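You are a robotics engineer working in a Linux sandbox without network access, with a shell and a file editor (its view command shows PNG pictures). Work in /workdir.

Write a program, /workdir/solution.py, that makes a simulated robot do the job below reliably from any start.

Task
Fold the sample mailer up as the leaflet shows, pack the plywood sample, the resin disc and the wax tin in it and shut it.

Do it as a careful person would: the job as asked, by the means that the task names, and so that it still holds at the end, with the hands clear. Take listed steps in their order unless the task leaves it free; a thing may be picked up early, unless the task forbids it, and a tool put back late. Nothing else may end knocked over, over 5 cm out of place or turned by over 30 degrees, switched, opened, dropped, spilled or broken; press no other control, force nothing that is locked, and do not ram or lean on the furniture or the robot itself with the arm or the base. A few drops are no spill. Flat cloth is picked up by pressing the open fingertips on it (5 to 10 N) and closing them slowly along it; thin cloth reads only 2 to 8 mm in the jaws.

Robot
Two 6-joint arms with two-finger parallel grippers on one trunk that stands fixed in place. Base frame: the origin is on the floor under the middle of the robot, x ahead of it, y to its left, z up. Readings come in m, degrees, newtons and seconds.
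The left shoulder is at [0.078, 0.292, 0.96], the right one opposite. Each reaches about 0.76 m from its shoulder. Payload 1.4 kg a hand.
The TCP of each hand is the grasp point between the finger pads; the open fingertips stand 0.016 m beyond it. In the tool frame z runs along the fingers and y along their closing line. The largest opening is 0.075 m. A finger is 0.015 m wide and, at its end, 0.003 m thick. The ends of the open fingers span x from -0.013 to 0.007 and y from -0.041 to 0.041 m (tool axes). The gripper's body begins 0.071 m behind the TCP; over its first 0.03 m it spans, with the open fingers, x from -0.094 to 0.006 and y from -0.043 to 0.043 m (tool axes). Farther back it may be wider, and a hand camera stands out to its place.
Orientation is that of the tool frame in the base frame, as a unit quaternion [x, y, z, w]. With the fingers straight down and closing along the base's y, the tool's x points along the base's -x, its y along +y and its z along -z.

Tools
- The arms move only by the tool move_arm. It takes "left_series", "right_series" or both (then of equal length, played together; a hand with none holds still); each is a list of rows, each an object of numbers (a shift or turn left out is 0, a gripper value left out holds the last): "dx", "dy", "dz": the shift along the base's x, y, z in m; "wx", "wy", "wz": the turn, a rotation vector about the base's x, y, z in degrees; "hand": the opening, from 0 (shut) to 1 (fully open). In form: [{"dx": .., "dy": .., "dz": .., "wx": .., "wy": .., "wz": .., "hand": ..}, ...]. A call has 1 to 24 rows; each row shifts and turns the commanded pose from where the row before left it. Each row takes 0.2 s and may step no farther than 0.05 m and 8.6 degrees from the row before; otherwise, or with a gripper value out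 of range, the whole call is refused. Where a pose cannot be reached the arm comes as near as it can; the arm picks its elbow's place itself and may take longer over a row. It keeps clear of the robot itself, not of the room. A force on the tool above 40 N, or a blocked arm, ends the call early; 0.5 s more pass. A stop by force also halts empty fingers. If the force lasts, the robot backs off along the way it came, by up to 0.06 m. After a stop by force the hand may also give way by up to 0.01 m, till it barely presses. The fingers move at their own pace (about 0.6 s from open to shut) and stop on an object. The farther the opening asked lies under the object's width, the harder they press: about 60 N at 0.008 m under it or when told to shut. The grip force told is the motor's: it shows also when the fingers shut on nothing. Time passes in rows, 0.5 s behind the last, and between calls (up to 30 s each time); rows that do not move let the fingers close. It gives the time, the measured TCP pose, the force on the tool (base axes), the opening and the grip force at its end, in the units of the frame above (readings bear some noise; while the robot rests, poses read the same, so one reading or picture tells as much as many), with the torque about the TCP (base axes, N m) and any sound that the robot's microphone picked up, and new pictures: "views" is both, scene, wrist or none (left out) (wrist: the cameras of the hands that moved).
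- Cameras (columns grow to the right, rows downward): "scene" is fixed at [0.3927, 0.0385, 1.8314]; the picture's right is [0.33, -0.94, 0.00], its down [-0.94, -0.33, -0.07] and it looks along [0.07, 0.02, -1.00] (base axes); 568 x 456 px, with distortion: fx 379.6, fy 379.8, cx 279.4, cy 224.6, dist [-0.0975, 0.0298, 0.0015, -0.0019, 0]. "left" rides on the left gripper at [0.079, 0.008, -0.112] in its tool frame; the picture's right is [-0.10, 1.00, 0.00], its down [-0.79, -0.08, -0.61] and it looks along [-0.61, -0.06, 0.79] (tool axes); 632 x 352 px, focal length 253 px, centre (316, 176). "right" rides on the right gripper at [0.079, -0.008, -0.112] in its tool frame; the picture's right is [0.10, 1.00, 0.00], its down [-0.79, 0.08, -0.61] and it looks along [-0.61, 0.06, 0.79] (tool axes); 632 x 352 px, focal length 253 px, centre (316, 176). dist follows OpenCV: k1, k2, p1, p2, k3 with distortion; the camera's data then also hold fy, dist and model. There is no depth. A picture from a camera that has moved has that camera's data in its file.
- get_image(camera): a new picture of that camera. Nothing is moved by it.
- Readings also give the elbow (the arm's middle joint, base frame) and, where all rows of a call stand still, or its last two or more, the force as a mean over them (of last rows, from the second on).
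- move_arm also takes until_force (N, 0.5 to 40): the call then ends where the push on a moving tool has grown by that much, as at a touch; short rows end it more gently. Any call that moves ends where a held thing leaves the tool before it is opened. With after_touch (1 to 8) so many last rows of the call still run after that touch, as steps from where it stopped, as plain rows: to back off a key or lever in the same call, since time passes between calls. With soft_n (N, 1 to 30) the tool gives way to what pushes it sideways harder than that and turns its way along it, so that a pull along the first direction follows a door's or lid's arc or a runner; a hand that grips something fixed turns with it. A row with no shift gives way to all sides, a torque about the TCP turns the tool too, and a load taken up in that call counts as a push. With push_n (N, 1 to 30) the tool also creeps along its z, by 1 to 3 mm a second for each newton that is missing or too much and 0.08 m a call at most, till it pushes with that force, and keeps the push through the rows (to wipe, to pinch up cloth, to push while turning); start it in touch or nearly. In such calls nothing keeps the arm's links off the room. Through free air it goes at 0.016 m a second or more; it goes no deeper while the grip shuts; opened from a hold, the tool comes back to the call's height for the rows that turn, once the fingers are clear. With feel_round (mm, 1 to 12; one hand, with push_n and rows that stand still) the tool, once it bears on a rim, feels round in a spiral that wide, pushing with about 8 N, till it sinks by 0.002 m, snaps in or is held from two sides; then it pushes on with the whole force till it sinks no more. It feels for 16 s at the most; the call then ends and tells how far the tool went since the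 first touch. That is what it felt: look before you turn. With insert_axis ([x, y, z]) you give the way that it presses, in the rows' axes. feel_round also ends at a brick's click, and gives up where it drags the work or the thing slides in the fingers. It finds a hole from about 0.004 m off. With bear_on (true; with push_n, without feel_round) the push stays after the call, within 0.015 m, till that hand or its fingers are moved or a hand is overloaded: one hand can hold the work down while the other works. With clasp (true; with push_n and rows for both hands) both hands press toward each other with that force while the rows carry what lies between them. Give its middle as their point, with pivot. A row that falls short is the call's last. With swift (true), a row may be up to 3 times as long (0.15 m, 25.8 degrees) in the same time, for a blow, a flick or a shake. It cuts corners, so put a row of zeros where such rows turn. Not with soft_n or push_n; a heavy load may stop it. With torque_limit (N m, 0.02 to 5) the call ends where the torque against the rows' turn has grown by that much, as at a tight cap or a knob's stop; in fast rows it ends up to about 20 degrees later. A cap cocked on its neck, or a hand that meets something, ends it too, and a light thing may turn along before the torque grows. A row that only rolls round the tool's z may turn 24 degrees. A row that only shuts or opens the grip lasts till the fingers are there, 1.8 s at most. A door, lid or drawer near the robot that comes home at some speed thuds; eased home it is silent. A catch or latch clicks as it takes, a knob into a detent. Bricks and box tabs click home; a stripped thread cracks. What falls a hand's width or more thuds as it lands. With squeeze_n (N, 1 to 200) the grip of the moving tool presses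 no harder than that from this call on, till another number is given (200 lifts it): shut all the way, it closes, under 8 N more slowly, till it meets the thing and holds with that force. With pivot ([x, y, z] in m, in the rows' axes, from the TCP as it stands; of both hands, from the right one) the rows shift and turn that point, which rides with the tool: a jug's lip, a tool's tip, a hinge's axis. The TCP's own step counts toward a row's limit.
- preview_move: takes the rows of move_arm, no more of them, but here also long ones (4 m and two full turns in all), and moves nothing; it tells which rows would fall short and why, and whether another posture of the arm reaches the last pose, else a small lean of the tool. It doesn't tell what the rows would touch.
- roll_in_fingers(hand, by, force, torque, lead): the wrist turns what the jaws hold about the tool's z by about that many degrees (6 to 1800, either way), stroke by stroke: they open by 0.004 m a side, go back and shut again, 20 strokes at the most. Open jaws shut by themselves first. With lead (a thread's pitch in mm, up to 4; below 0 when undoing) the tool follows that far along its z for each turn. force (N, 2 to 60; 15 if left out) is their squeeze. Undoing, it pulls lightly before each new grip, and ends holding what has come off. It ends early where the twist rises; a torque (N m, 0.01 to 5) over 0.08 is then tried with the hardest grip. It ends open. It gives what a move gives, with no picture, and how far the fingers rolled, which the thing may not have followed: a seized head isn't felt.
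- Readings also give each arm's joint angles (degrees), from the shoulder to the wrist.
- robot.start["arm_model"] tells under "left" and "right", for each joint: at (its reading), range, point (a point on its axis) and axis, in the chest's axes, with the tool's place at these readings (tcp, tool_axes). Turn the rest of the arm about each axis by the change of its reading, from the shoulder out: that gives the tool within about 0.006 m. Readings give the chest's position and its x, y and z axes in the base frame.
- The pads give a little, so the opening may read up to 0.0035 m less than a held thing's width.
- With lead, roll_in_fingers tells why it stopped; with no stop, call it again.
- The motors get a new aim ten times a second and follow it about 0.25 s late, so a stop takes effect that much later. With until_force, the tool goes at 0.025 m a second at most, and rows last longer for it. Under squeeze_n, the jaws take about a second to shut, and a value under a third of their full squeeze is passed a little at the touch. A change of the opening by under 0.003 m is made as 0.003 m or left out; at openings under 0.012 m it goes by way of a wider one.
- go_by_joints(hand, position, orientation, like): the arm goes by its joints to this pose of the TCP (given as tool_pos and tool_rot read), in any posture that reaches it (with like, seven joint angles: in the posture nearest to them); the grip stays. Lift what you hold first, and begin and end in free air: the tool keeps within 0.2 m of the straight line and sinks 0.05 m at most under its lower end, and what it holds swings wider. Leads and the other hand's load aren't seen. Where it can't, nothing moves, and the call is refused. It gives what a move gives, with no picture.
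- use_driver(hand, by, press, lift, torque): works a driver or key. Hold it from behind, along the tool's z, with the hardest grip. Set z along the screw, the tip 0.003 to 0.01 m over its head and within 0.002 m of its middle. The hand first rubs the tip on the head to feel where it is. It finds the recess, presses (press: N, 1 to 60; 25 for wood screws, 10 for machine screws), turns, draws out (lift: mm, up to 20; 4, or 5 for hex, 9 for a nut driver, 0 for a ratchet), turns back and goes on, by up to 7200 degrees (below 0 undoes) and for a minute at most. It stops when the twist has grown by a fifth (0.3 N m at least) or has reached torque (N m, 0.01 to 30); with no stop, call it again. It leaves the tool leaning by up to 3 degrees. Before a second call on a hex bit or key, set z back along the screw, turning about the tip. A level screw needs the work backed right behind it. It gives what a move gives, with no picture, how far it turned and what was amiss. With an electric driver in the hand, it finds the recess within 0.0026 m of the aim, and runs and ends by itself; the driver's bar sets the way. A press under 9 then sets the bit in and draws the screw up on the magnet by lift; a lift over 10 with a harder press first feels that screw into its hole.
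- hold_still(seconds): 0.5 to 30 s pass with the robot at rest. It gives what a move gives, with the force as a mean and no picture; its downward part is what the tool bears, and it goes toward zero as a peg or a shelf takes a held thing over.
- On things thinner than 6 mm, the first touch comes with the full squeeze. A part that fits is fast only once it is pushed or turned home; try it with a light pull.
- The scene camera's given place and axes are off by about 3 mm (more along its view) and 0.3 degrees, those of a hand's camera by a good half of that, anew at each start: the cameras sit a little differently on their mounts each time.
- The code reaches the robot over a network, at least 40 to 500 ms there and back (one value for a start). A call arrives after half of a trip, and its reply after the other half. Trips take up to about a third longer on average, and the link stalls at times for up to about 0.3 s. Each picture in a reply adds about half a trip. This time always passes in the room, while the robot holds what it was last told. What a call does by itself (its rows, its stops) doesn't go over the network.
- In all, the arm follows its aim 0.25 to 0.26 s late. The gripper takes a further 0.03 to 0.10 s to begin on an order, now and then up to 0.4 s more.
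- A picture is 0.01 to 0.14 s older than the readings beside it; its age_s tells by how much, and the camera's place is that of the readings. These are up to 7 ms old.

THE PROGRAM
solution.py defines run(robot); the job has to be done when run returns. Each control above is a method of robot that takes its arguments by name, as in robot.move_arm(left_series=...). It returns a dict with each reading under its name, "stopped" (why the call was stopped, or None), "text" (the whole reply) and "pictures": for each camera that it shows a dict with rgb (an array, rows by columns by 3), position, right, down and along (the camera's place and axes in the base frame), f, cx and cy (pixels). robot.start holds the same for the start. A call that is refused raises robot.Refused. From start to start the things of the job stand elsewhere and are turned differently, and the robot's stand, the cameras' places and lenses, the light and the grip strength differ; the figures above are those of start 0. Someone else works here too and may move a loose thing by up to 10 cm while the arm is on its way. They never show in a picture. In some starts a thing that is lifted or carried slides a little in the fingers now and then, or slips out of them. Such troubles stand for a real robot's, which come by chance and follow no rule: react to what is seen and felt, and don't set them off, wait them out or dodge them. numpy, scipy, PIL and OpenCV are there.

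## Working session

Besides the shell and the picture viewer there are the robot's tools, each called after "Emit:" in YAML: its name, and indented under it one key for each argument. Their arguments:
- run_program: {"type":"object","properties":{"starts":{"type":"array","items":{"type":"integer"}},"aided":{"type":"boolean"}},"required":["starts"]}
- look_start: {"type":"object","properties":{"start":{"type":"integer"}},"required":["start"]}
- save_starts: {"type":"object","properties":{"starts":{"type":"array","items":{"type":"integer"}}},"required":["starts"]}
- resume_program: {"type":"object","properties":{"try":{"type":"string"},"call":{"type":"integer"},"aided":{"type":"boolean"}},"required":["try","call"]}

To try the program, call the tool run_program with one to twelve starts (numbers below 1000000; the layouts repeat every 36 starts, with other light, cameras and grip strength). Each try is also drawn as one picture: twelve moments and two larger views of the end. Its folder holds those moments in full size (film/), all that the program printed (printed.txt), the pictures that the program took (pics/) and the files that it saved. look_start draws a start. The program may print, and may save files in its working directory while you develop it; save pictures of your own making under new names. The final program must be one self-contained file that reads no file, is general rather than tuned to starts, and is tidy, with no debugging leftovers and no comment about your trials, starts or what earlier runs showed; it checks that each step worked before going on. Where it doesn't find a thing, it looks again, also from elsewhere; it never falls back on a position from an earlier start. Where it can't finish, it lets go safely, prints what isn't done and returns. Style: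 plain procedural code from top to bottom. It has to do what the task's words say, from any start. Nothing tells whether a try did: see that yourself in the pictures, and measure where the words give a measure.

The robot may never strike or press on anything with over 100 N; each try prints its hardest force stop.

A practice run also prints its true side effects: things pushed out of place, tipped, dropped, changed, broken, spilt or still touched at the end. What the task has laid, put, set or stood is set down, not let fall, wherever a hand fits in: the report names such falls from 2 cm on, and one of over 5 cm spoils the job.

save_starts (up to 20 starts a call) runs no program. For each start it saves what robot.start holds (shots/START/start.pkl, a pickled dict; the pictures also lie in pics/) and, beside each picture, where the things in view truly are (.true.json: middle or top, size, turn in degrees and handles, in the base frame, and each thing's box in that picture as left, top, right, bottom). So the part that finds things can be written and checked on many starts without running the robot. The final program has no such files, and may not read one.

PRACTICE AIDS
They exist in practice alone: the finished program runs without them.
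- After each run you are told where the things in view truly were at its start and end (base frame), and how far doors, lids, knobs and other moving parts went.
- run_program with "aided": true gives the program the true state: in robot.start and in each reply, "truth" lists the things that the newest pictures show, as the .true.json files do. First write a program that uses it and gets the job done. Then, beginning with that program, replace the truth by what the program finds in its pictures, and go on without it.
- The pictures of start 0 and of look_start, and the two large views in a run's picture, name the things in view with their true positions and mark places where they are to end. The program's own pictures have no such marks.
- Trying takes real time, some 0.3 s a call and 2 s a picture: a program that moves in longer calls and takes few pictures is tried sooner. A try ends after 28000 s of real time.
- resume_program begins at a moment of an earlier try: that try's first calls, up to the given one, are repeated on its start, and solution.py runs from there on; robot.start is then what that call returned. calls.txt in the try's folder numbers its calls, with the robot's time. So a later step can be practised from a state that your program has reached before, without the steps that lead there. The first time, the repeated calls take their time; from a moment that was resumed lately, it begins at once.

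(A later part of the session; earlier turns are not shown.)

```bash
cd /workdir && cat src/a_model.py src/b_see.py
```

```text
import cv2
import numpy as np
from scipy.spatial.transform import Rotation

# Lengths are in mm and angles in degrees. The mailer's own frame has its origin on the table under the middle of
# the bottom panel, x along the box (left end negative), y towards the lid and z up.
TABLE = 740.0
CARD = 2.6
HANDS = ("left", "right")
SIDE = {"left": 1, "right": -1}
OTHER = {"left": "right", "right": "left"}
DOWN = np.diag([-1.0, 1.0, -1.0])
TIP = np.array([1.0, 0.0, 14.0])
FINGER_END = np.array([[x, y, z] for z, xs, ys in ((14, (-5, 7), (0, 2.3)), (-12, (-25.6, 7.7), (0, 6.4)))
                       for x in xs for y in ys])
RANGE = np.array([[-148, 173], [-88, 118], [16, 175], [-88, 88], [2, 178], [-118, 118]], float)
S = {}


class Trouble(Exception):
    pass


def turn(vector):
    """Rotation matrix of a rotation vector."""
    angle = np.radians(np.sqrt(np.dot(vector, vector)))
    if angle < 1e-9:
        return np.eye(3)
    x, y, z = np.radians(vector) / angle
    k = np.array([[0, -z, y], [z, 0, -x], [-y, x, 0]])
    return np.eye(3) + np.sin(angle) * k + (1 - np.cos(angle)) * k @ k


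def turn_between(a, b):
    return np.degrees(Rotation.from_matrix(b @ a.T).as_rotvec())


def wrap(angle):
    return (angle + 180) % 360 - 180


def sin(angle):
    return np.sin(np.radians(angle))


def cos(angle):
    return np.cos(np.radians(angle))


# ---------------------------------------------------------------- the arms

def forward(hand, q):
    """TCP position, tool axes, and a point and the axis of each joint."""
    s = SIDE[hand]
    points = np.array([[60, 0, 919], [80, 0, 960], [80, 0, 1224], [325, 0, 1284], [325, 0, 1210], [325, 0, 1175],
                       [281, 0, 1043.7]]) + [0, 300 * s, 0]
    axes = np.array([[0, 0, -s], [0, 1, 0], [0, 1, 0], [0, 1, 0], [s, 0, 0], [0, 0, s]], float)
    tool = DOWN
    for j, angle in enumerate(q - np.array([0, 0, 90, 90, 90, 0])):
        r = turn(axes[j] * angle)
        points[j + 1:] = points[j] + (points[j + 1:] - points[j]) @ r.T
        axes[j + 1:] = axes[j + 1:] @ r.T
        tool = r @ tool
    return points[6], tool, points[:6], axes


def inverse(hand, position, tool):
    """Joint angles for a TCP pose; the elbow comes out under its range where the pose is too far away."""
    s = SIDE[hand]
    wrist = position - tool @ [44, 0, 166.3] - [60, 300 * s, 960]
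    bearing = np.degrees(np.arctan2(wrist[1], wrist[0]))
    pitch, lean, roll = Rotation.from_matrix(turn([0, 0, -bearing]) @ tool @ DOWN).as_euler("YXZ", degrees=True)
    out, up = np.hypot(wrist[0], wrist[1]) + 74 * sin(pitch) - 20, wrist[2] + 74 * cos(pitch)
    bend = np.degrees(np.arccos(np.clip((out ** 2 + up ** 2 - 264 ** 2 - 252.24 ** 2) / (2 * 264 * 252.24), -1, 1)))
    shoulder = np.degrees(np.arctan2(out, up) - np.arctan2(252.24 * sin(bend), 264 + 252.24 * cos(bend)))
    elbow = bend + 13.76
    return np.array([-s * bearing, shoulder, elbow, 180 + pitch - shoulder - elbow, 90 + s * lean, s * roll])


def hand_hulls(opening):
    """Convex pieces of the gripper, in the tool frame."""
    sections = [(14, -5, 2.3), (-12, -25.6, 6.4), (-60, -60, 24), (-71, -80, 24)]
    pieces = [np.array([[x, y, z] for x in (-94, 6) for y in (-45, 45) for z in (-71, -101)], float)]
    for s in (1, -1):
        for pair in (sections[:2], sections[1:]):
            pieces.append(np.array([[x, s * (opening / 2 + y), z] for z, back, thick in pair
                                    for x in (back, 6) for y in (0, thick)], float))
    return pieces


# ---------------------------------------------------------------- the mailer

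def die_cut():
    """Each panel's parent, a point and the axis of its crease, and its outline when flat."""
    notch = [(-11 * cos(a), -104 + 11 * sin(a)) for a in range(0, 181, 30)]
    panels = {
        "bottom": (None, None, None, [(-98.2, -46.5), (98.2, -46.5), (98.2, 46.5), (-98.2, 46.5)]),
        "front": ("bottom", (0, -46.5), (-1, 0), [(-94.8, -104), *notch, (94.8, -104), (94.8, -46.5), (-94.8, -46.5)]),
        "back": ("bottom", (0, 46.5), (1, 0), [(-94.8, 46.5), (94.8, 46.5), (94.8, 104.5), (-94.8, 104.5)]),
        "lid": ("back", (0, 104.5), (1, 0), [(-87, 104.5), (87, 104.5), (87, 194.3), (-87, 194.3)]),
        "flap": ("lid", (0, 194.3), (1, 0), [(-81, 194.3), (81, 194.3), (81, 226), (78, 236), (71, 243), (61, 246),
                                             (-61, 246), (-71, 243), (-78, 236), (-81, 226)])}
    ear = [(94.8, 50), (135.5, 50), (135.5, 87), (112, 102), (94.8, 102)]
    wing = [(87, 107), (100, 112), (113, 121), (126, 135), (135.5, 150), (135.5, 171), (87, 187)]
    for hand in HANDS:
        s = -SIDE[hand]
        for name, parent, crease, outline in [
                ("front ear", "front", 94.8, [(x, -y) for x, y in ear[::-1]]),
                ("back ear", "back", 94.8, ear),
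                ("wing", "lid", 87, wing),
                ("outer", "bottom", 98.2, [(98.2, -47.5), (156.2, -47.5), (156.2, 47.5), (98.2, 47.5)]),
                ("top", hand + " outer", 156.2, [(156.2, -44), (163.1, -44), (163.1, 44), (156.2, 44)]),
                ("inner", hand + " top", 163.1, [(163.1, -43.5), (219, -41), (219, 41), (163.1, 43.5)])]:
            panels[hand + " " + name] = (parent, (s * crease, 0), (0, -s), [(s * x, y) for x, y in outline[::s]])
    return {name: (parent, point and np.array([*point, CARD / 2]), axis and np.array([*axis, 0.0]),
                   np.array([[x, y, CARD / 2] for x, y in outline]))
            for name, (parent, point, axis, outline) in panels.items()}


PANELS = die_cut()
CREASES = list(PANELS)[1:]


def panel_frames(angles):
    """For each panel the turn and shift that take it from flat to folded, in the mailer's frame."""
    frames = {"bottom": (np.eye(3), np.zeros(3))}
    for name in CREASES:
        parent, point, axis, _ = PANELS[name]
        r, (above, shift) = turn(axis * angles.get(name, 0.0)), frames[parent]
        frames[name] = (above @ r, above @ (point - r @ point) + shift)
    return frames


def edge_samples():
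    """Points along all panels' edges, the outward direction at each, and the panel's number."""
    points, normals, owners = [], [], []
    for k, (_, _, _, outline) in enumerate(PANELS.values()):
        for a, b in zip(outline, np.roll(outline, -1, 0)):
            length = np.linalg.norm(b - a)
            count = max(1, int(length / 4))
            for i in range(count):
                points.append(a + (b - a) * (i + 0.5) / count)
                normals.append(np.array([b[1] - a[1], a[0] - b[0], 0]) / length)
                owners.append(k)
    return np.array(points), np.array(normals), np.array(owners)


def carried_by(crease):
    """Which panels move when this crease is bent."""
    names = {crease}
    for name in CREASES:
        if PANELS[name][0] in names:
            names.add(name)
    return np.array([name in names for name in PANELS])


EDGE, EDGE_NORMAL, EDGE_PANEL = edge_samples()
CARRIED = np.array([carried_by(name)[EDGE_PANEL] for name in CREASES])


# ---------------------------------------------------------------- seeing
# One state vector, with its covariance, holds the mailer's pose and creases, the offsets of each arm's joints, the
# errors of the cameras' mounts, and the play that is new in each picture. Every picture refines it.

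POSE = slice(0, 3)
FOLDS = slice(3, 19)
OFFSETS = {"left": slice(19, 25), "right": slice(25, 31)}
MOUNT = {"left": slice(31, 37), "right": slice(37, 43), "scene": slice(43, 49)}
PLAY = slice(49, 55)


def start_state():
    spread = np.zeros(55)
    spread[POSE], spread[FOLDS], spread[PLAY] = (10, 10, 3), 0.3, (0.3, 0.3, 0.3, 0.6, 0.6, 0.6)
    spread[MOUNT["scene"]] = 0.3, 0.3, 0.3, 3, 3, 4
    for hand in HANDS:
        spread[OFFSETS[hand]] = 0.5, 0.5, 0.7, 2, 2, 2.5
        spread[MOUNT[hand]] = 0.2, 0.2, 0.2, 1.6, 1.6, 1.6
    S.update(x=np.zeros(55), cov=np.diag(spread ** 2), grey={}, sighted=set())


def folds():
    return dict(zip(CREASES, S["x"][FOLDS]))


def reset(index, value, spread):
    S["x"][index] = value
    S["cov"][index, :] = S["cov"][:, index] = 0
    S["cov"][index, index] = spread ** 2


def expect(angles, spread):
    """Says where creases should stand now, and how sure that is."""
    for name, angle in angles.items():
        reset(FOLDS.start + CREASES.index(name), angle, spread)


def may_have_slid(distance, angle):
    S["cov"][POSE, POSE] += np.diag([distance, distance, angle]) ** 2


def mailer_frame():
    x, y, yaw = S["x"][POSE]
    return turn([0, 0, yaw]), np.array([x, y, TABLE])


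def joints(hand):
    return np.delete(np.array(S["reply"][hand + "_joint angles"], float), 2)


def read_pose(hand):
    reply = S["reply"]
    return np.array(reply[hand + "_tool_pos"]) * 1000, Rotation.from_quat(reply[hand + "_tool_rot"]).as_matrix()


def true_arm(hand):
    """The arm as it truly stands: its reading, put right by the joints' offsets."""
    position, tool = read_pose(hand)
    plain, plain_tool, _, _ = forward(hand, joints(hand))
    true, true_tool, points, axes = forward(hand, joints(hand) + S["x"][OFFSETS[hand]])
    return position + true - plain, true_tool @ plain_tool.T @ tool, points, axes


def camera(name, picture):
    """Where the camera truly is, and the twists (state index, axis, point) by which the state moves it."""
    axes = np.array([picture["right"], picture["down"], picture["along"]], float).T
    place, mount, twists = np.array(picture["position"]) * 1000, S["x"][MOUNT[name]], []
    if name in HANDS:
        position, tool = read_pose(name)
        true, true_tool, points, joint_axes = true_arm(name)
        play = S["x"][PLAY]
        r = turn(play[:3]) @ true_tool @ tool.T
        place, axes = true + play[3:] + r @ (place - position), r @ axes
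        twists += [(OFFSETS[name].start + j, joint_axes[j], points[j]) for j in range(6)]
        twists += [(PLAY.start + j, np.eye(3)[j % 3], true if j < 3 else None) for j in range(6)]
    twists += [(MOUNT[name].start + j, axes[:, j % 3], place if j < 3 else None) for j in range(6)]
    return {"place": place + axes @ mount[3:], "axes": axes @ turn(mount[:3]), "twists": twists,
            "f": np.array([picture["f"], picture.get("fy", picture["f"])]),
            "centre": np.array([picture["cx"], picture["cy"]]), "dist": picture.get("dist"),
            "shape": picture["rgb"].shape[:2]}


def project(cam, points):
    local = (points - cam["place"]) @ cam["axes"]
    flat = local[..., :2] / np.maximum(local[..., 2:], 5.0)
    if cam["dist"] is not None:
        k1, k2, p1, p2, k3 = cam["dist"]
        x, y = flat[..., 0], flat[..., 1]
        r2 = np.minimum(x * x + y * y, 1.6)
        gain = 1 + k1 * r2 + k2 * r2 ** 2 + k3 * r2 ** 3
        flat = np.stack([x * gain + 2 * p1 * x * y + p2 * (r2 + 2 * x * x),
                         y * gain + p1 * (r2 + 2 * y * y) + 2 * p2 * x * y], -1)
    return flat * cam["f"] + cam["centre"]


def sample(image, pixels):
    pixels = np.clip(pixels, -9000, 9000).astype(np.float32)
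    return cv2.remap(image, pixels[..., 0], pixels[..., 1], cv2.INTER_LINEAR, borderValue=np.nan)


def paint(mask, cam, points, convex=True):
    """Fills the picture of a polygon, or of a convex body, as far as it lies before the camera."""
    depth = (points - cam["place"]) @ cam["axes"][:, 2] - 10
    kept = []
    for i in range(len(points)):
        if depth[i] >= 0:
            kept.append(points[i])
        for j in range(i) if convex else [(i + 1) % len(points)]:
            if depth[i] * depth[j] < 0:
                kept.append(points[i] + (points[j] - points[i]) * depth[i] / (depth[i] - depth[j]))
    if len(kept) > 2:
        pixels = np.round(np.clip(project(cam, np.array(kept)), -20000, 20000) * 4).astype(np.int32)
        cv2.fillPoly(mask, [cv2.convexHull(pixels) if convex else pixels], 1, shift=2)


def robot_mask(name, cam):
    """The pixels that the robot's own arms may cover."""
    mask = np.zeros(cam["shape"], np.uint8)
    ball = np.array([[x, y, z] for x in (-1, 0, 1) for y in (-1, 0, 1) for z in (-1, 0, 1) if (x + y + z) % 2], float)
    ball /= np.linalg.norm(ball, axis=1)[:, None]
    for hand in HANDS:
        position, tool, points, axes = true_arm(hand)
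        for piece in hand_hulls(S["reply"][hand + "_opening"] * 1000):
            paint(mask, cam, position + (piece + (hand != name) * 3 * np.sign(piece - piece.mean(0))) @ tool.T)
        if hand != name:
            rods = [(points[1], points[2], 55), (points[2], points[3], 55), (points[3], points[4], 70),
                    (points[4], position + tool @ [-44, 0, -110], 50),
                    (points[4], points[4] + 65 * SIDE[hand] * axes[4], 48),
                    (position + tool @ [0, 0, -125], position + tool @ [85, 0, -118], 22)]
            for a, b, radius in rods:
                paint(mask, cam, np.vstack([a + radius * ball, b + radius * ball]))
    if name in HANDS:
        mask[255:, 170:470] = 1
    else:
        paint(mask, cam, np.array([[x, y, z] for x in (-130, 168) for y in (-400, 400) for z in (850, 920)], float))
    return cv2.dilate(mask, np.ones((9, 9) if name in HANDS else (3, 3))) > 0


def view_of(name, picture):
    """A picture's camera and its logarithmic colours, NaN behind the robot."""
    cam = camera(name, picture)
    logs = np.log(cv2.GaussianBlur(picture["rgb"].astype(np.float32), (0, 0), 0.7) + 2)
    logs[robot_mask(name, cam)] = np.nan
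    return {"name": name, "cam": cam, "logs": logs}


def from_above(view, xs, ys, height=0.0):
    """The view's colours on a level grid: rows along x, columns along y."""
    points = np.stack([*np.meshgrid(xs, ys, indexing="ij"), np.full((len(xs), len(ys)), TABLE + height)], -1)
    logs = sample(view["logs"], project(view["cam"], points))
    logs[(points - view["cam"]["place"]) @ view["cam"]["axes"][:, 2] < 25] = np.nan
    return logs


def hues(view, logs):
    """How much redder than blue, and greener than red, these colours are than the table: the same in shade."""
    if view["name"] not in S["grey"]:
        table = from_above(view, np.arange(360, 550, 4), np.arange(-440, 440, 4)).reshape(-1, 3)
        table = table[table.min(1) > 3.4] @ np.array([[1, -1], [0, 1], [-1, 0]])
        if len(table) < 300:
            return np.zeros((2, *logs.shape[:-1]), np.float32) * np.nan
        S["grey"][view["name"]] = np.median(table[abs(table[:, 0] - np.percentile(table[:, 0], 15)) < 0.13], 0)
    red, green = S["grey"][view["name"]].astype(np.float32)
    return logs[..., 0] - logs[..., 2] - red, logs[..., 1] - logs[..., 0] - green


def card_map(view, logs):
    """1 on card, 0 on the grey table, NaN behind the robot."""
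    card = np.clip(hues(view, logs)[0] / 0.38, 0, 1)
    card[logs.max(-1) < 3] = 0
    return card


def silhouette(cam, angles):
    """The pixels that the mailer covers with its creases at these angles, and the panels' frames."""
    r, origin = mailer_frame()
    frames = [(r @ a, r @ b + origin) for a, b in panel_frames(angles).values()]
    mask = np.zeros(cam["shape"], np.uint8)
    for (a, b), (_, _, _, corners) in zip(frames, PANELS.values()):
        for face in (-CARD / 2, CARD / 2):
            paint(mask, cam, (corners + [0, 0, face]) @ a.T + b, convex=False)
    return mask, frames


def outline(cam):
    """The points of the mailer's outline in this view: places, pixels, outward directions, sample numbers."""
    mask, frames = silhouette(cam, folds())
    turns, shifts = np.array([a for a, _ in frames])[EDGE_PANEL], np.array([b for _, b in frames])[EDGE_PANEL]
    points = np.einsum("nij,nj->ni", turns, EDGE) + shifts
    outward, face = np.einsum("nij,nj->ni", turns, EDGE_NORMAL), turns[:, :, 2]
    pixels = project(cam, points)
    along = project(cam, points + np.cross(face, outward)) - pixels
    stride = np.linalg.norm(along, axis=1) + 1e-9
    normals = np.c_[along[:, 1], -along[:, 0]] / stride[:, None]
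    normals *= np.sign(((project(cam, points + outward) - pixels) * normals).sum(1))[:, None]
    points = points + face * CARD / 2 * np.sign(((project(cam, points + face) - pixels) * normals).sum(1))[:, None]
    pixels = project(cam, points)
    beyond = sample(mask.astype(np.float32), pixels[:, None] + normals[:, None] * np.array([2.5, 5])[:, None])
    seen = np.flatnonzero((beyond.max(1) < 0.3) & ((points - cam["place"]) @ cam["axes"][:, 2] > 25) & (stride > 0.1))
    return points[seen], pixels[seen], normals[seen], seen


def slopes(cam, points, pixels, normals, seen):
    """How far each outline point moves along its direction, in pixels, for each element of the state."""
    gradient = np.stack([((project(cam, points + 0.1 * e) - pixels) * normals).sum(1) / 0.1 for e in np.eye(3)], 1)
    r, origin = mailer_frame()
    frames = panel_frames(folds())
    table = np.zeros((len(points), len(S["x"])))
    table[:, :2] = gradient[:, :2]
    table[:, 2] = np.radians(np.cross(points - origin, gradient)[:, 2])
    for k, name in enumerate(CREASES):
        (a, b), (_, point, axis, _) = frames[name], PANELS[name]
        lever = points - origin - r @ (a @ point + b)
        table[:, FOLDS.start + k] = np.radians(np.cross(lever, gradient) @ (r @ a @ axis)) * CARRIED[k, seen]
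    for index, axis, point in cam["twists"]:
        table[:, index] = -(gradient @ axis if point is None else np.radians(np.cross(points - point, gradient) @ axis))
    return table


def find_edges(card, pixels, normals, reach):
    """The nearest step from card to no card along each direction, within reach: its distance and strength."""
    steps = np.arange(-reach.max() - 2, reach.max() + 2.1, 0.5)
    profile = sample(card, pixels[:, None] + steps[None, :, None] * normals[:, None])
    drop, steps = np.nan_to_num(profile[:, :-8] - profile[:, 8:]), steps[4:-4]
    best = (drop * (abs(steps) <= reach[:, None]) * (1 - 0.3 * abs(steps) / reach[:, None])).argmax(1)
    strength = drop[np.arange(len(best)), best] * (abs(steps[best]) <= reach)
    weight = np.clip(drop - 0.6 * strength[:, None], 0, 1) * (abs(np.arange(len(steps)) - best[:, None]) < 7)
    return (weight * steps).sum(1) / (weight.sum(1) + 1e-9), strength


def refine(name, picture, card, prior, reaches):
    """Fits the state to the picture's edges. Returns the information matrix and the matched share and count."""
    inverse_cov = np.linalg.inv(S["cov"])
    information, share, count = inverse_cov, 0.0, 0
    for limit in reaches:
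        cam = camera(name, picture)
        points, pixels, normals, seen = outline(cam)
        if len(seen) < 8:
            return inverse_cov, 0.0, 0
        table = slopes(cam, points, pixels, normals, seen)
        reach = np.clip(2.5 * np.sqrt(((table @ S["cov"]) * table).sum(1)) + 2, 3, limit)
        gap, strength = find_edges(card, pixels, normals, reach)
        found, step = strength > 0.35, np.zeros(len(prior))
        for _ in range(4):
            weight = found * 0.3 / (1 + ((gap - table @ step) / np.maximum(0.8, reach / 4)) ** 2)
            information = inverse_cov + table.T @ (table * weight[:, None])
            step = np.linalg.solve(information, table.T @ (weight * gap) + inverse_cov @ (prior - S["x"]))
        S["x"] = S["x"] + step
        visible = np.isfinite(sample(card, pixels[:, None] + normals[:, None] * np.array([-3, 3])[:, None]).sum(1))
        count = int((found & (abs(gap - table @ step) < 1.8)).sum())
        share = count / max(1, visible.sum())
    return information, share, count


def rough_aim(name, picture, card):
    """A first guess at a wrist's offsets, from a search for the turn that puts card inside the outline."""
    cam = camera(name, picture)
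    points, pixels, normals, seen = outline(cam)
    table = slopes(cam, points, pixels, normals, seen)[:, OFFSETS[name]][:, 3:]
    guesses = np.stack(np.meshgrid(*[np.arange(-7, 7.1, 1.0)] * 3), -1).reshape(-1, 3)
    moved = pixels + (guesses @ table.T)[..., None] * normals
    score = np.nansum(sample(card, moved - 6 * normals) - sample(card, moved + 6 * normals), 1)
    S["x"][OFFSETS[name]][3:] += guesses[np.argmax(score - 0.2 * (guesses ** 2).sum(1))]


def sight_fingers(hand, picture):
    """Finds how the camera sits on its mount, from where the open fingers show in its picture."""
    dark = -np.log(cv2.GaussianBlur(picture["rgb"].astype(np.float32).mean(2), (0, 0), 0.6) + 8)
    position, tool, _, _ = true_arm(hand)
    shift = S["x"][MOUNT[hand]][3:]
    for reach in (10.0, 7.0, 4.0, 3.0, 2.0):
        cam, points, normals = camera(hand, picture), [], []
        for side in (1, -1):
            corners = position + (FINGER_END + [0, S["reply"][hand + "_opening"] * 500, 0]) * [1, side, 1] @ tool.T
            pixels = project(cam, corners)
            ring = cv2.convexHull(pixels.astype(np.float32), returnPoints=False)[:, 0]
            for i, j in zip(ring, np.roll(ring, -1)):
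                run, length = pixels[j] - pixels[i], np.linalg.norm(pixels[j] - pixels[i])
                count = max(1, int(length / 3)) if min(i, j) < 4 else 0
                points += [corners[i] + (corners[j] - corners[i]) * (k + 0.5) / count for k in range(count)]
                normals += [np.array([run[1], -run[0]]) / length] * count
        points, normals = np.array(points), np.array(normals)
        pixels = project(cam, points)
        table = np.stack([((project(cam, points - axis) - pixels) * normals).sum(1) for axis in cam["axes"].T], 1)
        gap, strength = find_edges(dark, pixels, normals, np.full(len(points), reach))
        weight = (strength > 0.15) / (1 + (gap / (reach / 2)) ** 2)
        shift += np.linalg.solve(table.T @ (table * weight[:, None]) + 0.2 * np.eye(3),
                                 table.T @ (weight * gap) - 0.2 * shift)
    for j in range(3):
        reset(MOUNT[hand].start + 3 + j, shift[j], 0.5 if weight.mean() > 0.5 else 1.6)


def use_picture(name, picture):
    """Refines the state from one picture; says which share of the outline in view lay where it should."""
    first = name in HANDS and name not in S["sighted"]
    for j, spread in enumerate((0.3, 0.3, 0.3, 0.6, 0.6, 0.6)):
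        reset(PLAY.start + j, 0.0, spread)
    if first:
        sight_fingers(name, picture)
    view = view_of(name, picture)
    card, prior = card_map(view, view["logs"]), S["x"].copy()
    if first:
        rough_aim(name, picture, card)
    information, share, count = refine(name, picture, card, prior, (24, 18, 13, 9, 6, 4, 3, 3))
    if share < 0.5 or count < 20:
        S["x"] = prior
        return 0.0
    S["cov"] = np.linalg.inv(information)
    S["sighted"].add(name)
    return share


def best_guess(pictures, guesses):
    """Takes the one of these sets of angles that covers far more card and less table than the present ones do."""
    scores = np.zeros(len(guesses) + 1)
    for name, picture in pictures.items():
        view = view_of(name, picture)
        cam = view["cam"]
        area = min(np.linalg.norm(cam["place"] - mailer_frame()[1]) / cam["f"][0], 1.5) ** 2
        evidence = area * np.nan_to_num(2 * card_map(view, view["logs"]) - 1)
        scores += [evidence[silhouette(cam, {**folds(), **guess})[0] > 0].sum() for guess in [{}, *guesses]]
    print('   guess', guesses[scores[1:].argmax()], round(scores.max() - scores[0]))
    if scores.max() < scores[0] + 350:
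        return False
    expect(guesses[scores[1:].argmax()], 6)
    return True
```

```bash
cd /workdir && cat src/c_move.py src/d_find.py
```

```text
# ---------------------------------------------------------------- moving
# A pose is (TCP position, tool axes, opening), truly, in the base frame.

def take(reply):
    S["reply"] = reply
    S["clicks"] = S.get("clicks", 0) + reply["text"].count("click")
    return reply


def command_for(hand, position, tool):
    """The pose to ask for so that the hand truly gets to this one."""
    q = inverse(hand, position, tool)
    return forward(hand, q - S["x"][OFFSETS[hand]])[:2]


def aimed(hand):
    """The true pose that the hand was last sent to."""
    position, tool, opening = S["sent"][hand]
    return (*forward(hand, inverse(hand, position, tool) + S["x"][OFFSETS[hand]])[:2], opening)


def margin(hand, pose):
    """Degrees left to the nearest joint limit at this pose."""
    q = inverse(hand, pose[0], pose[1]) - S["x"][OFFSETS[hand]]
    return min((q - RANGE[:, 0]).min(), (RANGE[:, 1] - q).min())


def move(speed=150.0, **paths):
    """Takes one hand or both through their lists of poses, in step."""
    options = {key: paths.pop(key) for key in list(paths) if key not in HANDS}
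    rows = {hand: [] for hand in paths}
    for k in range(max(len(path) for path in paths.values())):
        legs, count = {}, 1.0
        for hand, path in paths.items():
            position, tool, opening = path[min(k, len(path) - 1)]
            position, tool = command_for(hand, position, tool)
            shift, spin = position - S["sent"][hand][0], turn_between(S["sent"][hand][1], tool)
            count = max(count, np.linalg.norm(shift) / (0.2 * speed), np.linalg.norm(spin) / 8.4)
            legs[hand], S["sent"][hand] = (shift, spin, opening), (position, tool, opening)
        count = int(np.ceil(count - 1e-6))
        for hand, (shift, spin, opening) in legs.items():
            values = [*(shift / count / 1000), *(spin / count), min(1.0, opening / 75)]
            rows[hand] += [dict(zip(("dx", "dy", "dz", "wx", "wy", "wz", "hand"), map(float, values)))] * count
    for first in range(0, max(len(series) for series in rows.values()), 24):
        reply = take(S["robot"].move_arm(**{hand + "_series": series[first:first + 24]
                                            for hand, series in rows.items()}, **options))
        if reply["stopped"] or "out of reach" in reply["text"]:
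            for hand in HANDS:
                S["sent"][hand] = (*read_pose(hand), S["sent"][hand][2])
            return False
    return True


def shifted(pose, shift):
    return pose[0] + shift, pose[1], pose[2]


def press(hand, force, stiffness=6.0):
    """Lowers a hand in small steps till it bears on something with this force."""
    top = aimed(hand)
    depth = 0.0
    while depth < 26:
        missing = force - S["reply"][hand + "_force"][2]
        if missing < -4 or missing < 2 and true_arm(hand)[0][2] > top[0][2] - depth + 0.8:
            return
        depth += np.clip(missing / stiffness, 1.0, 3.5)
        if not go(hand, shifted(top, [0, 0, -depth]), speed=40):
            break
    raise Trouble(f"the {hand} hand finds nothing firm to press on")


def held(heading, lean=0.0, toward=0.0):
    """Tool axes: the camera looks along heading, and the hand leans from upright towards a direction."""
    return turn([-lean * sin(toward), lean * cos(toward), 0]) @ turn([0, 0, heading]) @ DOWN


def at(hand, tip, tool, opening=0.0, finger=0):
    """A pose given in the mailer's frame as for the right hand, mirrored for the left.

    tip is the place of the middle between the fingertips, or, with finger, of the pad's end on that side."""
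    position = np.array(tip, float) - tool @ (TIP + [0, finger * opening / 2, 0])
    if hand == "left":
        position, tool = position * [-1, 1, 1], np.diag([-1.0, 1, 1]) @ tool @ np.diag([1.0, -1, 1])
    r, origin = mailer_frame()
    return origin + r @ position, r @ tool, opening


def local(hand, pose, finger=0):
    """Where the fingertip is in this pose, in the terms of at()."""
    r, origin = mailer_frame()
    side = -SIDE[hand]
    return r.T @ (pose[0] + pose[1] @ (TIP + [0, side * finger * pose[2] / 2, 0]) - origin) * [side, 1, 1]


def tip_of(hand, finger=0):
    return local(hand, (*true_arm(hand)[:2], S["reply"][hand + "_opening"] * 1000), finger)


def look(*names, guesses=()):
    """Takes new pictures and refines the state from them; returns the best share of outline that was matched.

    guesses are the ways in which creases may stand if the last step went wrong."""
    pictures = {name: S["robot"].get_image(camera=name)["pictures"][name] for name in names}
    shares = [use_picture(name, picture) for name, picture in pictures.items()]
    if guesses and best_guess(pictures, guesses):
        shares = [use_picture(name, picture) for name, picture in pictures.items()]
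    return max(shares)


def balls(hand, pose):
    """The hand and forearm as balls: centre and radius."""
    position, tool, _ = pose
    _, _, points, axes = forward(hand, inverse(hand, position, tool))
    local = np.array([[-3, 0, 0, 14], [-14, 0, -40, 26], [-20, 22, -86, 30], [-20, -22, -86, 30], [-68, 22, -86, 30],
                      [-68, -22, -86, 30], [-44, 0, -130, 40], [30, 0, -125, 18], [78, 0, -120, 22]], float)
    links = [[*points[4], 45], [*(points[3] + points[4]) / 2, 45], [*(points[4] + 60 * SIDE[hand] * axes[4]), 36]]
    links += [[*(points[3] + (points[2] - points[3]) * k / 5), 45] for k in range(6)]
    return np.vstack([np.c_[position + local[:, :3] @ tool.T, local[:, 3]], links])


def apart(a, b):
    return (np.linalg.norm(a[:, None, :3] - b[:, :3], axis=2) - a[:, 3:] - b[:, 3]).min()


def reachable(hand, pose):
    """Whether the arm gets to this pose with its joints off their limits and its wrist off the chest."""
    if margin(hand, pose) < 5:
        return False
    wrist = balls(hand, pose)[:12]
    beyond = np.maximum(0, np.c_[wrist[:, 0] - 168, abs(wrist[:, 1]) - 400, abs(wrist[:, 2] - 885) - 35])
    return (np.linalg.norm(beyond, axis=1) - wrist[:, 3]).min() > 25


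def go(hand, *poses, speed=150.0, **options):
    return move(speed, **{hand: list(poses)}, **options)


def finger_skin(opening):
    """Points on the surface of both fingers, in the tool frame."""
    z = np.arange(14, -60, -1.5)
    back, thick = (np.interp(-z, (-14, 12, 60), values) for values in ((-5, -25.6, -60), (2.3, 6.4, 24)))
    return np.vstack([np.c_[back + (7 - back) * a, s * (opening / 2 + thick * b), z]
                      for a in (0, 0.33, 0.67, 1) for b in (0, 1) for s in (1, -1)])


def against(hand, panel, spot, angles, tool, gap=0.0, opening=0.0, finger=0, level=False):
    """The pose in which a finger just touches a panel's outer face, its tip opposite a spot of the flat blank.

    As in at(), all is given as for the right hand. With level, the finger is not put lower than the spot."""
    r, shift = panel_frames(angles)[panel]
    away = -r[:, 2]
    if level and away[2] < 0:
        away = away * [1, 1, 0] / np.hypot(*away[:2])
    skin, ray = finger_skin(opening), r.T @ away
    skin = [*spot, 0] + (skin[finger * skin[:, 1] >= 0] - TIP - [0, finger * opening / 2, 0]) @ (r.T @ tool).T
    backs = -skin[:, 2] / ray[2]
    corners = cv2.convexHull(PANELS[panel][3][:, :2].astype(np.float32))[:, 0]
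    runs, offsets = np.roll(corners, -1, 0) - corners, (skin + backs[:, None] * ray)[:, None, :2] - corners
    inside = (runs[:, 0] * offsets[..., 1] - runs[:, 1] * offsets[..., 0] >= 0).all(1)
    return at(hand, r @ [*spot, 0] + shift + away * (backs[inside].max(initial=0) + gap), tool, opening, finger)


def hold(hand, spot, tool, force=22):
    """Presses the card down at a spot, and keeps pressing while the other hand works."""
    go(hand, at(hand, (*spot, 70), tool), at(hand, (*spot, 6), tool))
    press(hand, force)


def let_go(hand, rise=50.0):
    go(hand, shifted(aimed(hand), [0, 0, rise]))


def follow(hand, poses, lead=(0, 0, 0), speed=120):
    """Takes a hand through these poses against a load: each aim leads its pose by what the hand trailed before.

    Returns False, at once, where the hand is blocked."""
    lead = np.array(lead, float)
    for pose in poses:
        arrived = go(hand, shifted(pose, lead), speed=speed) or "left the tool" in S["reply"]["text"]
        miss = pose[0] - true_arm(hand)[0]
        if S.get('talk'): snap('scene'); say(f'miss {miss} lead {lead}', hand)
        if not arrived or miss[2] < -7:
            return False
        lead = np.clip(lead + 0.8 * miss, [-28, -28, -7], [28, 28, 10])
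    return True


# ---------------------------------------------------------------- finding things on the table

PLY, DISC, TIN = "plywood sample", "resin disc", "wax tin"
SIZE = {PLY: (45, 70), DISC: (44, 44), TIN: (48, 48)}
HEIGHT = {PLY: 18, DISC: 16, TIN: 18}
CELL = 4.0
XS, YS = np.arange(0, 930, CELL), np.arange(-660, 661, CELL)


def filled(shape, polygons):
    """A mask of polygons that are given in rows and columns."""
    mask = np.zeros(shape, np.uint8)
    for polygon in polygons:
        cv2.fillPoly(mask, [np.round(polygon[:, 1::-1] * 8).astype(np.int32)], 1, shift=3)
    return mask


def shadow_of_mailer(cam, yaw, height=0.0):
    """The mailer's panels as the camera sees them against a level plane, counted from the mailer's origin."""
    origin, r = mailer_frame()[1], turn([0, 0, yaw])
    eye, polygons = cam["place"] - origin, []
    for (a, b), (_, _, _, corners) in zip(panel_frames(folds()).values(), PANELS.values()):
        points = (corners @ a.T + b) @ r.T
        polygons.append(eye + (points - eye) * (eye[2] - height) / np.maximum(eye[2] - points[:, 2:], 15))
    return polygons


def find_mailer(view):
    """Searches the whole table for the mailer's outline and sets its pose; returns how well it fits, up to 1."""
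    logs = from_above(view, XS, YS)
    evidence = np.nan_to_num(2 * card_map(view, logs) - 1)
    evidence[(XS < S.get("edge", 0))[:, None] | np.zeros(len(YS), bool)] = 0
    evidence, best = np.pad(evidence, 70), (-1.0,)
    for yaw in range(-180, 180, 4):
        inside = filled((141, 141), [polygon / CELL + 70 for polygon in shadow_of_mailer(view["cam"], yaw)])
        ring = cv2.dilate(inside, np.ones((11, 11))) - inside
        score = cv2.matchTemplate(evidence, np.float32(inside / inside.sum() - ring / ring.sum()), cv2.TM_CCORR) / 2
        i, j = np.unravel_index(score.argmax(), score.shape)
        best = max(best, (score[i, j], XS[i], YS[j], yaw))
    for index, spread in enumerate((6, 6, 3)):
        reset(index, best[1 + index], spread)
    return best[0]


def find_table_edge(views):
    """The x of the table's front edge: where the table's grey gives way to the floor and the robot's base."""
    xs, ys, votes = np.arange(130, 420, 2.0), np.arange(-440, 441, CELL), 0
    for view in views:
        logs = from_above(view, xs, ys)
        red = hues(view, logs)[0]
        grey = abs(red) < 0.11
        level = np.median(logs[..., 1][grey & (xs > 330)[:, None]])
        votes += np.where(grey & (abs(logs[..., 1] - level) < 0.45), 1, np.where(red < 0.32, -1, 0)).sum(1)
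    return xs[np.cumsum(votes).argmin()]


def find_leaflet(view):
    """A mask of the table where the leaflet stands."""
    logs = from_above(view, XS, YS)
    red, far = hues(view, logs)[0], (XS > 500)[:, None]
    level = np.median(logs[..., 1][(abs(red) < 0.11) & (abs(XS - 480) < 90)[:, None] & (abs(YS) < 400)])
    white = cv2.morphologyEx(np.uint8(far & (logs[..., 1] > level + 0.3) & (red < 0.25)), cv2.MORPH_OPEN,
                             np.ones((3, 3)))
    count, labels, stats, _ = cv2.connectedComponentsWithStats(cv2.dilate(white, np.ones((5, 5))))
    if count < 2 or stats[1:, 4].max() < 600:
        return np.zeros(white.shape, np.uint8)
    cells = np.argwhere((labels == 1 + stats[1:, 4].argmax()) & (white > 0))
    return filled(white.shape, [cv2.convexHull(cells.astype(np.int32))[:, 0].astype(float)])


def footprint(item, yaw):
    """The item's outline about its middle."""
    width, length = SIZE[item]
    if item == PLY:
        points = np.array([[-1, -1], [1, -1], [1, 1], [-1, 1]]) * [width / 2, length / 2]
    else:
        points = np.array([[cos(a), sin(a)] for a in range(0, 360, 15)]) * width / 2
    return points @ turn([0, 0, yaw])[:2, :2].T


def free_room(without=()):
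    """For each cell of the table, the distance to the leaflet or the nearest sample."""
    taken = S["leaflet"] | filled(S["leaflet"].shape, [(footprint(item, yaw) + [x - XS[0], y - YS[0]]) / CELL
                                                       for item, (x, y, yaw) in S["items"].items()
                                                       if item not in without])
    return np.minimum(cv2.distanceTransform(1 - taken, cv2.DIST_L2, 5), 500) * CELL


def room_at(room, places):
    """The free room at places that are given as complex numbers."""
    return room[np.clip(np.round((places.real - XS[0]) / CELL).astype(int), 0, len(XS) - 1),
                np.clip(np.round((places.imag - YS[0]) / CELL).astype(int), 0, len(YS) - 1)]


def item_map(item, view, xs, ys, height):
    """On a level grid, 1 where the colour is the item's, else 0, and NaN behind the robot."""
    logs = from_above(view, xs, ys, height)
    red, green = hues(view, logs)
    if item == TIN:
        return np.clip((green - 0.15) / 0.3, 0, 1) * (logs[..., 1] > 3.3)
    if item == DISC:
        return np.clip((-green - 0.26) / 0.15, 0, 1) * (red > 0.5) * (logs[..., 0] > 3.6)
    corner, step = mailer_frame()[1] - [xs[0], ys[0], 0], xs[1] - xs[0]
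    card = filled(red.shape, [(polygon + corner) / step
                              for polygon in shadow_of_mailer(view["cam"], S["x"][POSE][2], height)])
    card = cv2.dilate(card, np.ones((int(4 / step) * 2 + 1,) * 2)) > 0
    wood = np.where(card, (red + green - 0.255) / 0.05, (red - 0.12) / 0.15)
    return np.clip(wood, 0, 1) * (green > -0.36) * (red > 0.12) * (logs[..., 0] > 3.4)


def fit_item(item, view, near, reach, step, level, hidden):
    """The best match of an item's outline within reach of a place: its score, up to 1, and its x, y and yaw."""
    half, middle = int(66 / step), level + HEIGHT[item] / 2
    xs, ys = (np.arange(centre - reach - 66, centre + reach + 66.5, step) for centre in near[:2])
    evidence = np.nan_to_num(item_map(item, view, xs, ys, middle), nan=hidden).astype(np.float32)
    eye, best = view["cam"]["place"] - [*near[:2], TABLE], (-1.0,)
    places = xs[:, None] + 1j * ys
    usable = ((room_at(free_room(SIZE), places) > 15) & (places.real > S["edge"])
              & (abs(places - 60 - 300j * np.sign(ys)) < 730))
    for yaw in [0] if item != PLY else np.arange(-90, 90, 6) if hidden == 0 else near[2] + np.arange(-8, 9):
        rims = [eye[:2] + (footprint(item, yaw) - eye[:2]) * (eye[2] - middle) / max(eye[2] - z, 20)
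                for z in (level, level + HEIGHT[item])]
        hull = cv2.convexHull(np.float32(np.vstack(rims)))[:, 0]
        inside = filled((2 * half + 1,) * 2, [hull * (1 - step / 50) / step + half])
        ring = cv2.dilate(inside, cv2.getStructuringElement(cv2.MORPH_ELLIPSE, (int(9 / step) * 2 + 1,) * 2)) - inside
        score = cv2.matchTemplate(evidence, np.float32(inside / inside.sum() - ring / ring.sum()), cv2.TM_CCORR)
        score *= usable[half:-half, half:-half]
        i, j = np.unravel_index(score.argmax(), score.shape)
        best = max(best, (score[i, j], xs[i + half], ys[j + half], yaw))
    return best[0], np.array(best[1:], float)


def find_item(item, view, near=(440, 0), reach=560, level=0.0):
    """Where an item lies in this view: how well it fits, up to 1, and its x, y and yaw."""
    score, place = fit_item(item, view, near, reach, 3.0, level, 0.0)
    return score, fit_item(item, view, place, 12, 1.0, level, 0.5)[1]
```

```bash
cd /workdir && cat src/e_arrange.py
```

```text
# ---------------------------------------------------------------- arranging the table

HAND_FOR = {PLY: "right", DISC: "right", TIN: "left"}
PACKING_LEAN = {PLY: 30, DISC: 0, TIN: 0}
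GRASP_HEIGHT = 7.0
MIDDLE = 45j
FRICTION_RADIUS = 135.0
WORK_X = 398.0


def pose_at(place, height, tool, opening=0.0):
    """The pose with the fingertips at this height over a place of the table."""
    return np.array([*place[:2], TABLE + height]) - tool @ TIP, tool, opening


def bearing_of(hand, place):
    return np.degrees(np.arctan2(place[1] - 300 * SIDE[hand], place[0] - 60))


def aside(hand, x=300, y=390):
    return pose_at((x, y * SIDE[hand]), 200, held(-75 * SIDE[hand], 8, 180), 75)


def way_to(hand, pose, height):
    """Up to a height, across with the wrist turning the way it can, and down to the pose."""
    start, end = (shifted(p, [0, 0, max(0, TABLE + height - (p[0] + p[1] @ TIP)[2])]) for p in (aimed(hand), pose))
    tool = forward(hand, (inverse(hand, *start[:2]) + inverse(hand, *end[:2])) / 2)[1]
    return [start, ((start[0] + end[0]) / 2, tool, start[2]), end, pose]


def travel(hand, pose, height=70, speed=200):
    return go(hand, *way_to(hand, pose, height), speed=speed)


def shoot(name):
    return view_of(name, S["robot"].get_image(camera=name)["pictures"][name])


def sweep_views():
    """Views of the whole table by all cameras, with the hands out of the way, and again from other places."""
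    for x, y in ((300, 390), (260, 520), (450, 330), (250, 230)):
        move(250, **{hand: way_to(hand, aside(hand, x, y), 200) for hand in HANDS})
        yield [shoot(name) for name in ("scene", *HANDS)]


def search_mailer():
    for views in sweep_views():
        before = S["x"].copy(), S["cov"].copy()
        if find_mailer(views[0]) > 0.3 and look("scene") > 0.6:
            return views
        S["x"], S["cov"] = before
    raise Trouble("the mailer is not to be seen")


def search_items(items):
    missing = list(items)
    for views in sweep_views():
        for item in list(missing):
            score, place = max((find_item(item, view) for view in views), key=lambda found: found[0])
            if score > 0.45:
                S["items"][item] = place
                missing.remove(item)
        if not missing:
            return
    raise Trouble(f"the {missing[0]} is not to be seen")


def survey():
    """Finds the mailer, the table's edge, the leaflet and the samples, and learns how the wrists truly stand."""
    views = search_mailer()
    S["leaflet"] = find_leaflet(views[0])
    middle = mailer_frame()[1] + mailer_frame()[0] @ [0, MIDDLE.imag, 0]
    for height, out, turned in ((130, 170, 0), (70, 160, 35)):
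        paths = {}
        for hand in HANDS:
            place = np.array([np.clip(middle[0] - 110 + 2 * turned, 260, 430), np.clip(middle[1], -60, 110) + out * SIDE[hand]])
            heading = np.degrees(np.arctan2(*(middle[:2] - place)[::-1]))
            paths[hand] = [pose_at(place, height, held(np.clip(heading, -85, 85), 8, 180), 75)]
        move(250, **paths)
        look(*HANDS)
    S["edge"] = find_table_edge(next(sweep_views()))
    search_items(SIZE)


def grasp_for(item, place, leans):
    """The heading and lean with which the hand can take or put the item at this place, or None."""
    hand, room = HAND_FOR[item], free_room([item])
    bearing = bearing_of(hand, place)
    if item == PLY:
        headings = sorted((place[2] + 90, place[2] - 90), key=lambda heading: abs(wrap(heading - bearing)))
    else:
        headings = [bearing - SIDE[hand] * angle for angle in (60, 30, 0, 90, -30, -60)]
    for least in (14, 4):
        for lean in leans:
            for heading in headings:
                tool = held(heading, lean, heading + 180)
                fingers = complex(*place[:2]) + np.array([37j, -37j]) * np.exp(1j * np.radians(heading))
                if room_at(room, fingers).min() > least and all(
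                        reachable(hand, pose_at(place, height, tool)) for height in (0, 65)):
                    return heading, lean
    return None


def draw_near(item):
    """Hooks the fingers behind an item that lies too far away, and draws it towards the shoulder."""
    hand, place = HAND_FOR[item], S["items"][item]
    bearing = bearing_of(hand, place)
    tool, outward = held(bearing - 90 * SIDE[hand], 52, bearing + 180), np.array([cos(bearing), sin(bearing), 0])
    behind = place + outward * ((footprint(item, place[2]) @ outward[:2]).max() + 24)
    if margin(hand, pose_at(behind, 35, tool)) < 0:
        raise Trouble(f"the {item} lies out of reach")
    travel(hand, pose_at(behind, 8, tool), 40)
    go(hand, pose_at(behind - 130 * outward, 8, tool), speed=80)
    go(hand, pose_at(behind - 115 * outward, 70, tool))
    S["items"][item] = place - 120 * outward


def holds(item):
    return -6 < S["reply"][HAND_FOR[item] + "_opening"] * 1000 - SIZE[item][0] < 4


def pick(item, leans):
    """Takes an item off the table; returns the lean of the grasp, or None where no grasp of these leans reaches it."""
    hand, opening = HAND_FOR[item], SIZE[item][0] + 26
    for _ in range(6):
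        grasp = grasp_for(item, S["items"][item], leans)
        if grasp is None:
            return None
        tool = held(grasp[0], grasp[1], grasp[0] + 180)
        travel(hand, pose_at(S["items"][item], 60, tool, opening), 70)
        score, place = find_item(item, shoot(hand), S["items"][item], 130)
        say(f'see {item} {score:.2f} {place} was {S["items"][item]} grasp {grasp}')
        if score < 0.4:
            search_items([item])
            continue
        moved, S["items"][item] = place - S["items"][item], place
        twist = wrap(2 * moved[2]) / 2
        if np.hypot(*moved[:2]) > 22 or abs(twist) > 15:
            continue
        tool = turn([0, 0, twist]) @ tool
        if go(hand, pose_at(place, 32, tool, opening), pose_at(place, GRASP_HEIGHT, tool, opening), speed=90):
            go(hand, pose_at(place, GRASP_HEIGHT, tool), squeeze_n=25)
            go(hand, pose_at(place, 36, tool), speed=90)
            say(f'lifted {item}', hand)
            if holds(item):
                return grasp[1]
        go(hand, pose_at(place, GRASP_HEIGHT + 4, tool, opening), pose_at(place, 60, tool, opening), squeeze_n=200)
    raise Trouble(f"the {item} cannot be picked up")


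def release(item, play):
    """Lowers the item till it stands, and opens the fingers by so much."""
    hand = HAND_FOR[item]
    press(hand, 6, 3)
    go(hand, (*aimed(hand)[:2], SIZE[item][0] + play), squeeze_n=200)


def park(item):
    """Puts an item aside, clear of the folding, and turned so that it is easy to pack."""
    hand = HAND_FOR[item]
    for _ in range(5):
        lean = pick(item, (PACKING_LEAN[item], 15, 0, 30, 40))
        if lean is None:
            draw_near(item)
            continue
        room, first = free_room([item]), max(S["edge"] + 65, 380 if item == PLY else 280)
        r, origin = mailer_frame()
        blank = (EDGE @ r.T + origin)[:, :2]
        for place in [(x, y * SIDE[hand], 90) for y in (410, 470) for x in np.arange(first, 560, 20)]:
            grasp = grasp_for(item, place, [lean])
            if (room_at(room, np.array(complex(*place[:2]))) > 80 and np.linalg.norm(blank - place[:2], axis=1).min() > 55
                    and grasp and grasp_for(item, place, [PACKING_LEAN[item]])):
                break
        else:
            place, grasp = S["items"][item], None
        tool = held(grasp[0], lean, grasp[0] + 180) if grasp else aimed(hand)[1]
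        travel(hand, pose_at(place, GRASP_HEIGHT + 5, tool), 36, 150)
        if holds(item):
            release(item, 20)
            let_go(hand, 55)
            S["items"][item] = np.array(place, float)
            say(f'parked {item} {place}', hand)
            return
        go(hand, (*aimed(hand)[:2], 75), squeeze_n=200)
        search_items([item])
    raise Trouble(f"the {item} cannot be put aside")


def edge_pushes():
    """All pushes on the flat blank's rim, as complex numbers counted from its middle.

    Returns the rim, and for each push the finger's place, the outward direction there, the blank's shift and turn
    for each mm of the finger's way, and the length of that way."""
    room = cv2.distanceTransform(1 - filled((600, 600), [panel[3] + 300 for panel in PANELS.values()]), cv2.DIST_L2, 5)
    free = room[tuple(np.round(EDGE + 18 * EDGE_NORMAL + 300).astype(int).T[:2])] > 16
    points, outward = EDGE @ [1, 1j, 0] - MIDDLE, EDGE_NORMAL @ [1, 1j, 0]
    straight = (np.roll(outward, 2) / np.roll(outward, -2)).real > 0.85
    chosen, slant, length = (grid.ravel() for grid in np.meshgrid(
        np.flatnonzero(free & straight)[::4], (-16, 0, 16), (12, 25, 42, 65, 95, 130, 175, 230)))
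    force = -outward[chosen] * np.exp(1j * np.radians(slant))
    spin = (points[chosen].conj() * force).imag / FRICTION_RADIUS ** 2 + 1e-9
    speed = abs(force + 1j * spin * points[chosen])
    return points[free][::6], points[chosen] + 4 * outward[chosen], outward[chosen], force / speed, spin / speed, length


RIM, PUSH_AT, PUSH_OUT, PUSH_SHIFT, PUSH_SPIN, PUSH_LENGTH = edge_pushes()


def pushed(middle, facing, shares):
    """The blank's middle and facing after these shares of each push, and the finger's place."""
    spin = np.exp(1j * PUSH_SPIN * PUSH_LENGTH * np.array(shares)[:, None])
    middles = middle + facing * PUSH_SHIFT * (spin - 1) / (1j * PUSH_SPIN)
    return middles, facing * spin, middles + facing * spin * PUSH_AT


def rate_pushes(middle, facing, goal, room):
    """The blank's middle and facing after each push, and how far it then is from the goal; infinite if unsafe."""
    middles, facings, fingers = pushed(middle, facing, (0, 0.25, 0.5, 0.75, 1))
    fingers[0] += 12 * facing * PUSH_OUT
    gaps = room_at(room, middles[..., None] + facings[..., None] * RIM).min(2)
    arm = fingers - 60 - 300j * np.sign(fingers[2].imag)
    outward = (np.diff(fingers, axis=0) / arm[1:]).real * abs(arm[1:]) / abs(np.diff(fingers, axis=0))
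    safe = ((gaps.min(0) >= min(14, gaps[0, 0])) & (middles.real.min(0) > S["edge"] + 70)
            & (fingers.real.min(0) > max(S["edge"] + 16, 235)) & (room_at(room, fingers).min(0) > 45)
            & (abs(arm[1:]) < 530 - 100 * outward).all(0) & (abs(arm) < 640).all(0))
    away = np.hypot(abs((middles[-1] - goal).real + 0.6j * (middles[-1] - goal).imag), 220 * np.angle(facings[-1] * 1j))
    return middles[-1], facings[-1], np.where(safe, away, np.inf)


def push_tool(hand, track):
    """An attitude in which the fingertips trail the wrist all along this track, so that they cannot dig in."""
    way = (track[-1] - track[0]) / abs(track[-1] - track[0])
    arm = track.mean() - 60 - 300j * SIDE[hand]
    runs = np.gradient(track) / abs(np.gradient(track))
    for back in (0, 14, 28, 40):
        lean = 24 * way - back * arm / abs(arm)
        for heading in sorted(-SIDE[hand] * np.array([25, 70, 115]), key=lambda a: abs(wrap(a - np.angle(way, deg=True)))):
            tool = held(heading, min(abs(lean), 48), np.angle(lean, deg=True))
            trail = ((tool @ [-44, 0, -180]) @ [1, 1j, 0] / runs).real
            if trail.min() > 35 and all(reachable(hand, pose_at((z.real, z.imag), height, tool))
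                                        for z in track[[0, len(track) // 2, -1]] for height in (0, 60)):
                return tool
    return None


def plan_push(goal):
    """The push that, with the best one after it, takes the blank nearest to its goal."""
    r, origin = mailer_frame()
    facing, room = complex(*r[:2, 0]), free_room()
    middle = complex(*origin[:2]) + facing * MIDDLE
    middles, facings, first = rate_pushes(middle, facing, goal, room)
    order = np.argsort(first)[:np.isfinite(first).sum()]
    order = np.r_[order[:50], order[50:650:6]]
    costs = [0.25 * first[k] + min(first[k], rate_pushes(middles[k], facings[k], goal, room)[2].min() + 5) for k in order]
    for k in order[np.argsort(costs)]:
        middles, facings, fingers = pushed(middle, facing, np.linspace(0, 1, int(PUSH_LENGTH[k] / 45) + 2))
        track = np.r_[fingers[0, k] + 12 * facing * PUSH_OUT[k], fingers[:, k]]
        hand = "left" if track.mean().imag > 0 else "right"
        tool = push_tool(hand, track)
        if tool is not None:
            end = middles[-1, k] - facings[-1, k] * MIDDLE
            return hand, tool, np.c_[track.real, track.imag], (end.real, end.imag, np.angle(facings[-1, k], deg=True))
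    raise Trouble("the hands cannot get at the blank")


def slide_blank():
    """Pushes the flat blank round by its rim till it lies before the robot with the lid away."""
    leaflet = XS[S["leaflet"][:, abs(YS) < 110].any(1)].min(initial=900)
    goal = np.array([max(min(WORK_X, leaflet - 266), S["edge"] + 76), 0, -90])
    for _ in range(24):
        off = S["x"][POSE] - goal
        if abs(off[0]) < 9 and abs(off[1]) < 20 and abs(wrap(off[2])) < 3:
            S["x"][2] = wrap(S["x"][2])
            return
        hand, tool, track, end = plan_push(complex(*goal[:2]) - 1j * MIDDLE)
        paths = {hand: way_to(hand, pose_at(track[0], 7, tool), 60)}
        if abs(aimed(OTHER[hand])[0][1]) < 380:
            go(OTHER[hand], aside(OTHER[hand]), speed=250)
        move(200, **paths)
        press(hand, 7, 3)
        level, lead = (aimed(hand)[0] + tool @ TIP)[2] - TABLE, np.zeros(2)
        lowest = level - 5
        for place in track[2:]:
            if not go(hand, pose_at(place + lead, level, tool), speed=110):
                break
            miss = pose_at(place, level, tool)[0] - true_arm(hand)[0]
            lead = np.clip(lead + 0.8 * miss[:2], -15, 15)
            level = max(lowest, level + np.clip((S["reply"][hand + "_force"][2] - 7) / 4, -1.5, 3))
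        go(hand, shifted((*true_arm(hand)[:2], 0.0), [0, 0, 60]))
        S["x"][POSE] = end
        may_have_slid(12, 6)
        if not look("scene"):
            search_mailer()
        look(hand)
        say(f'{hand} planned {np.array(end)} est {S["x"][POSE]}')
    raise Trouble("the blank will not go to its place")
```

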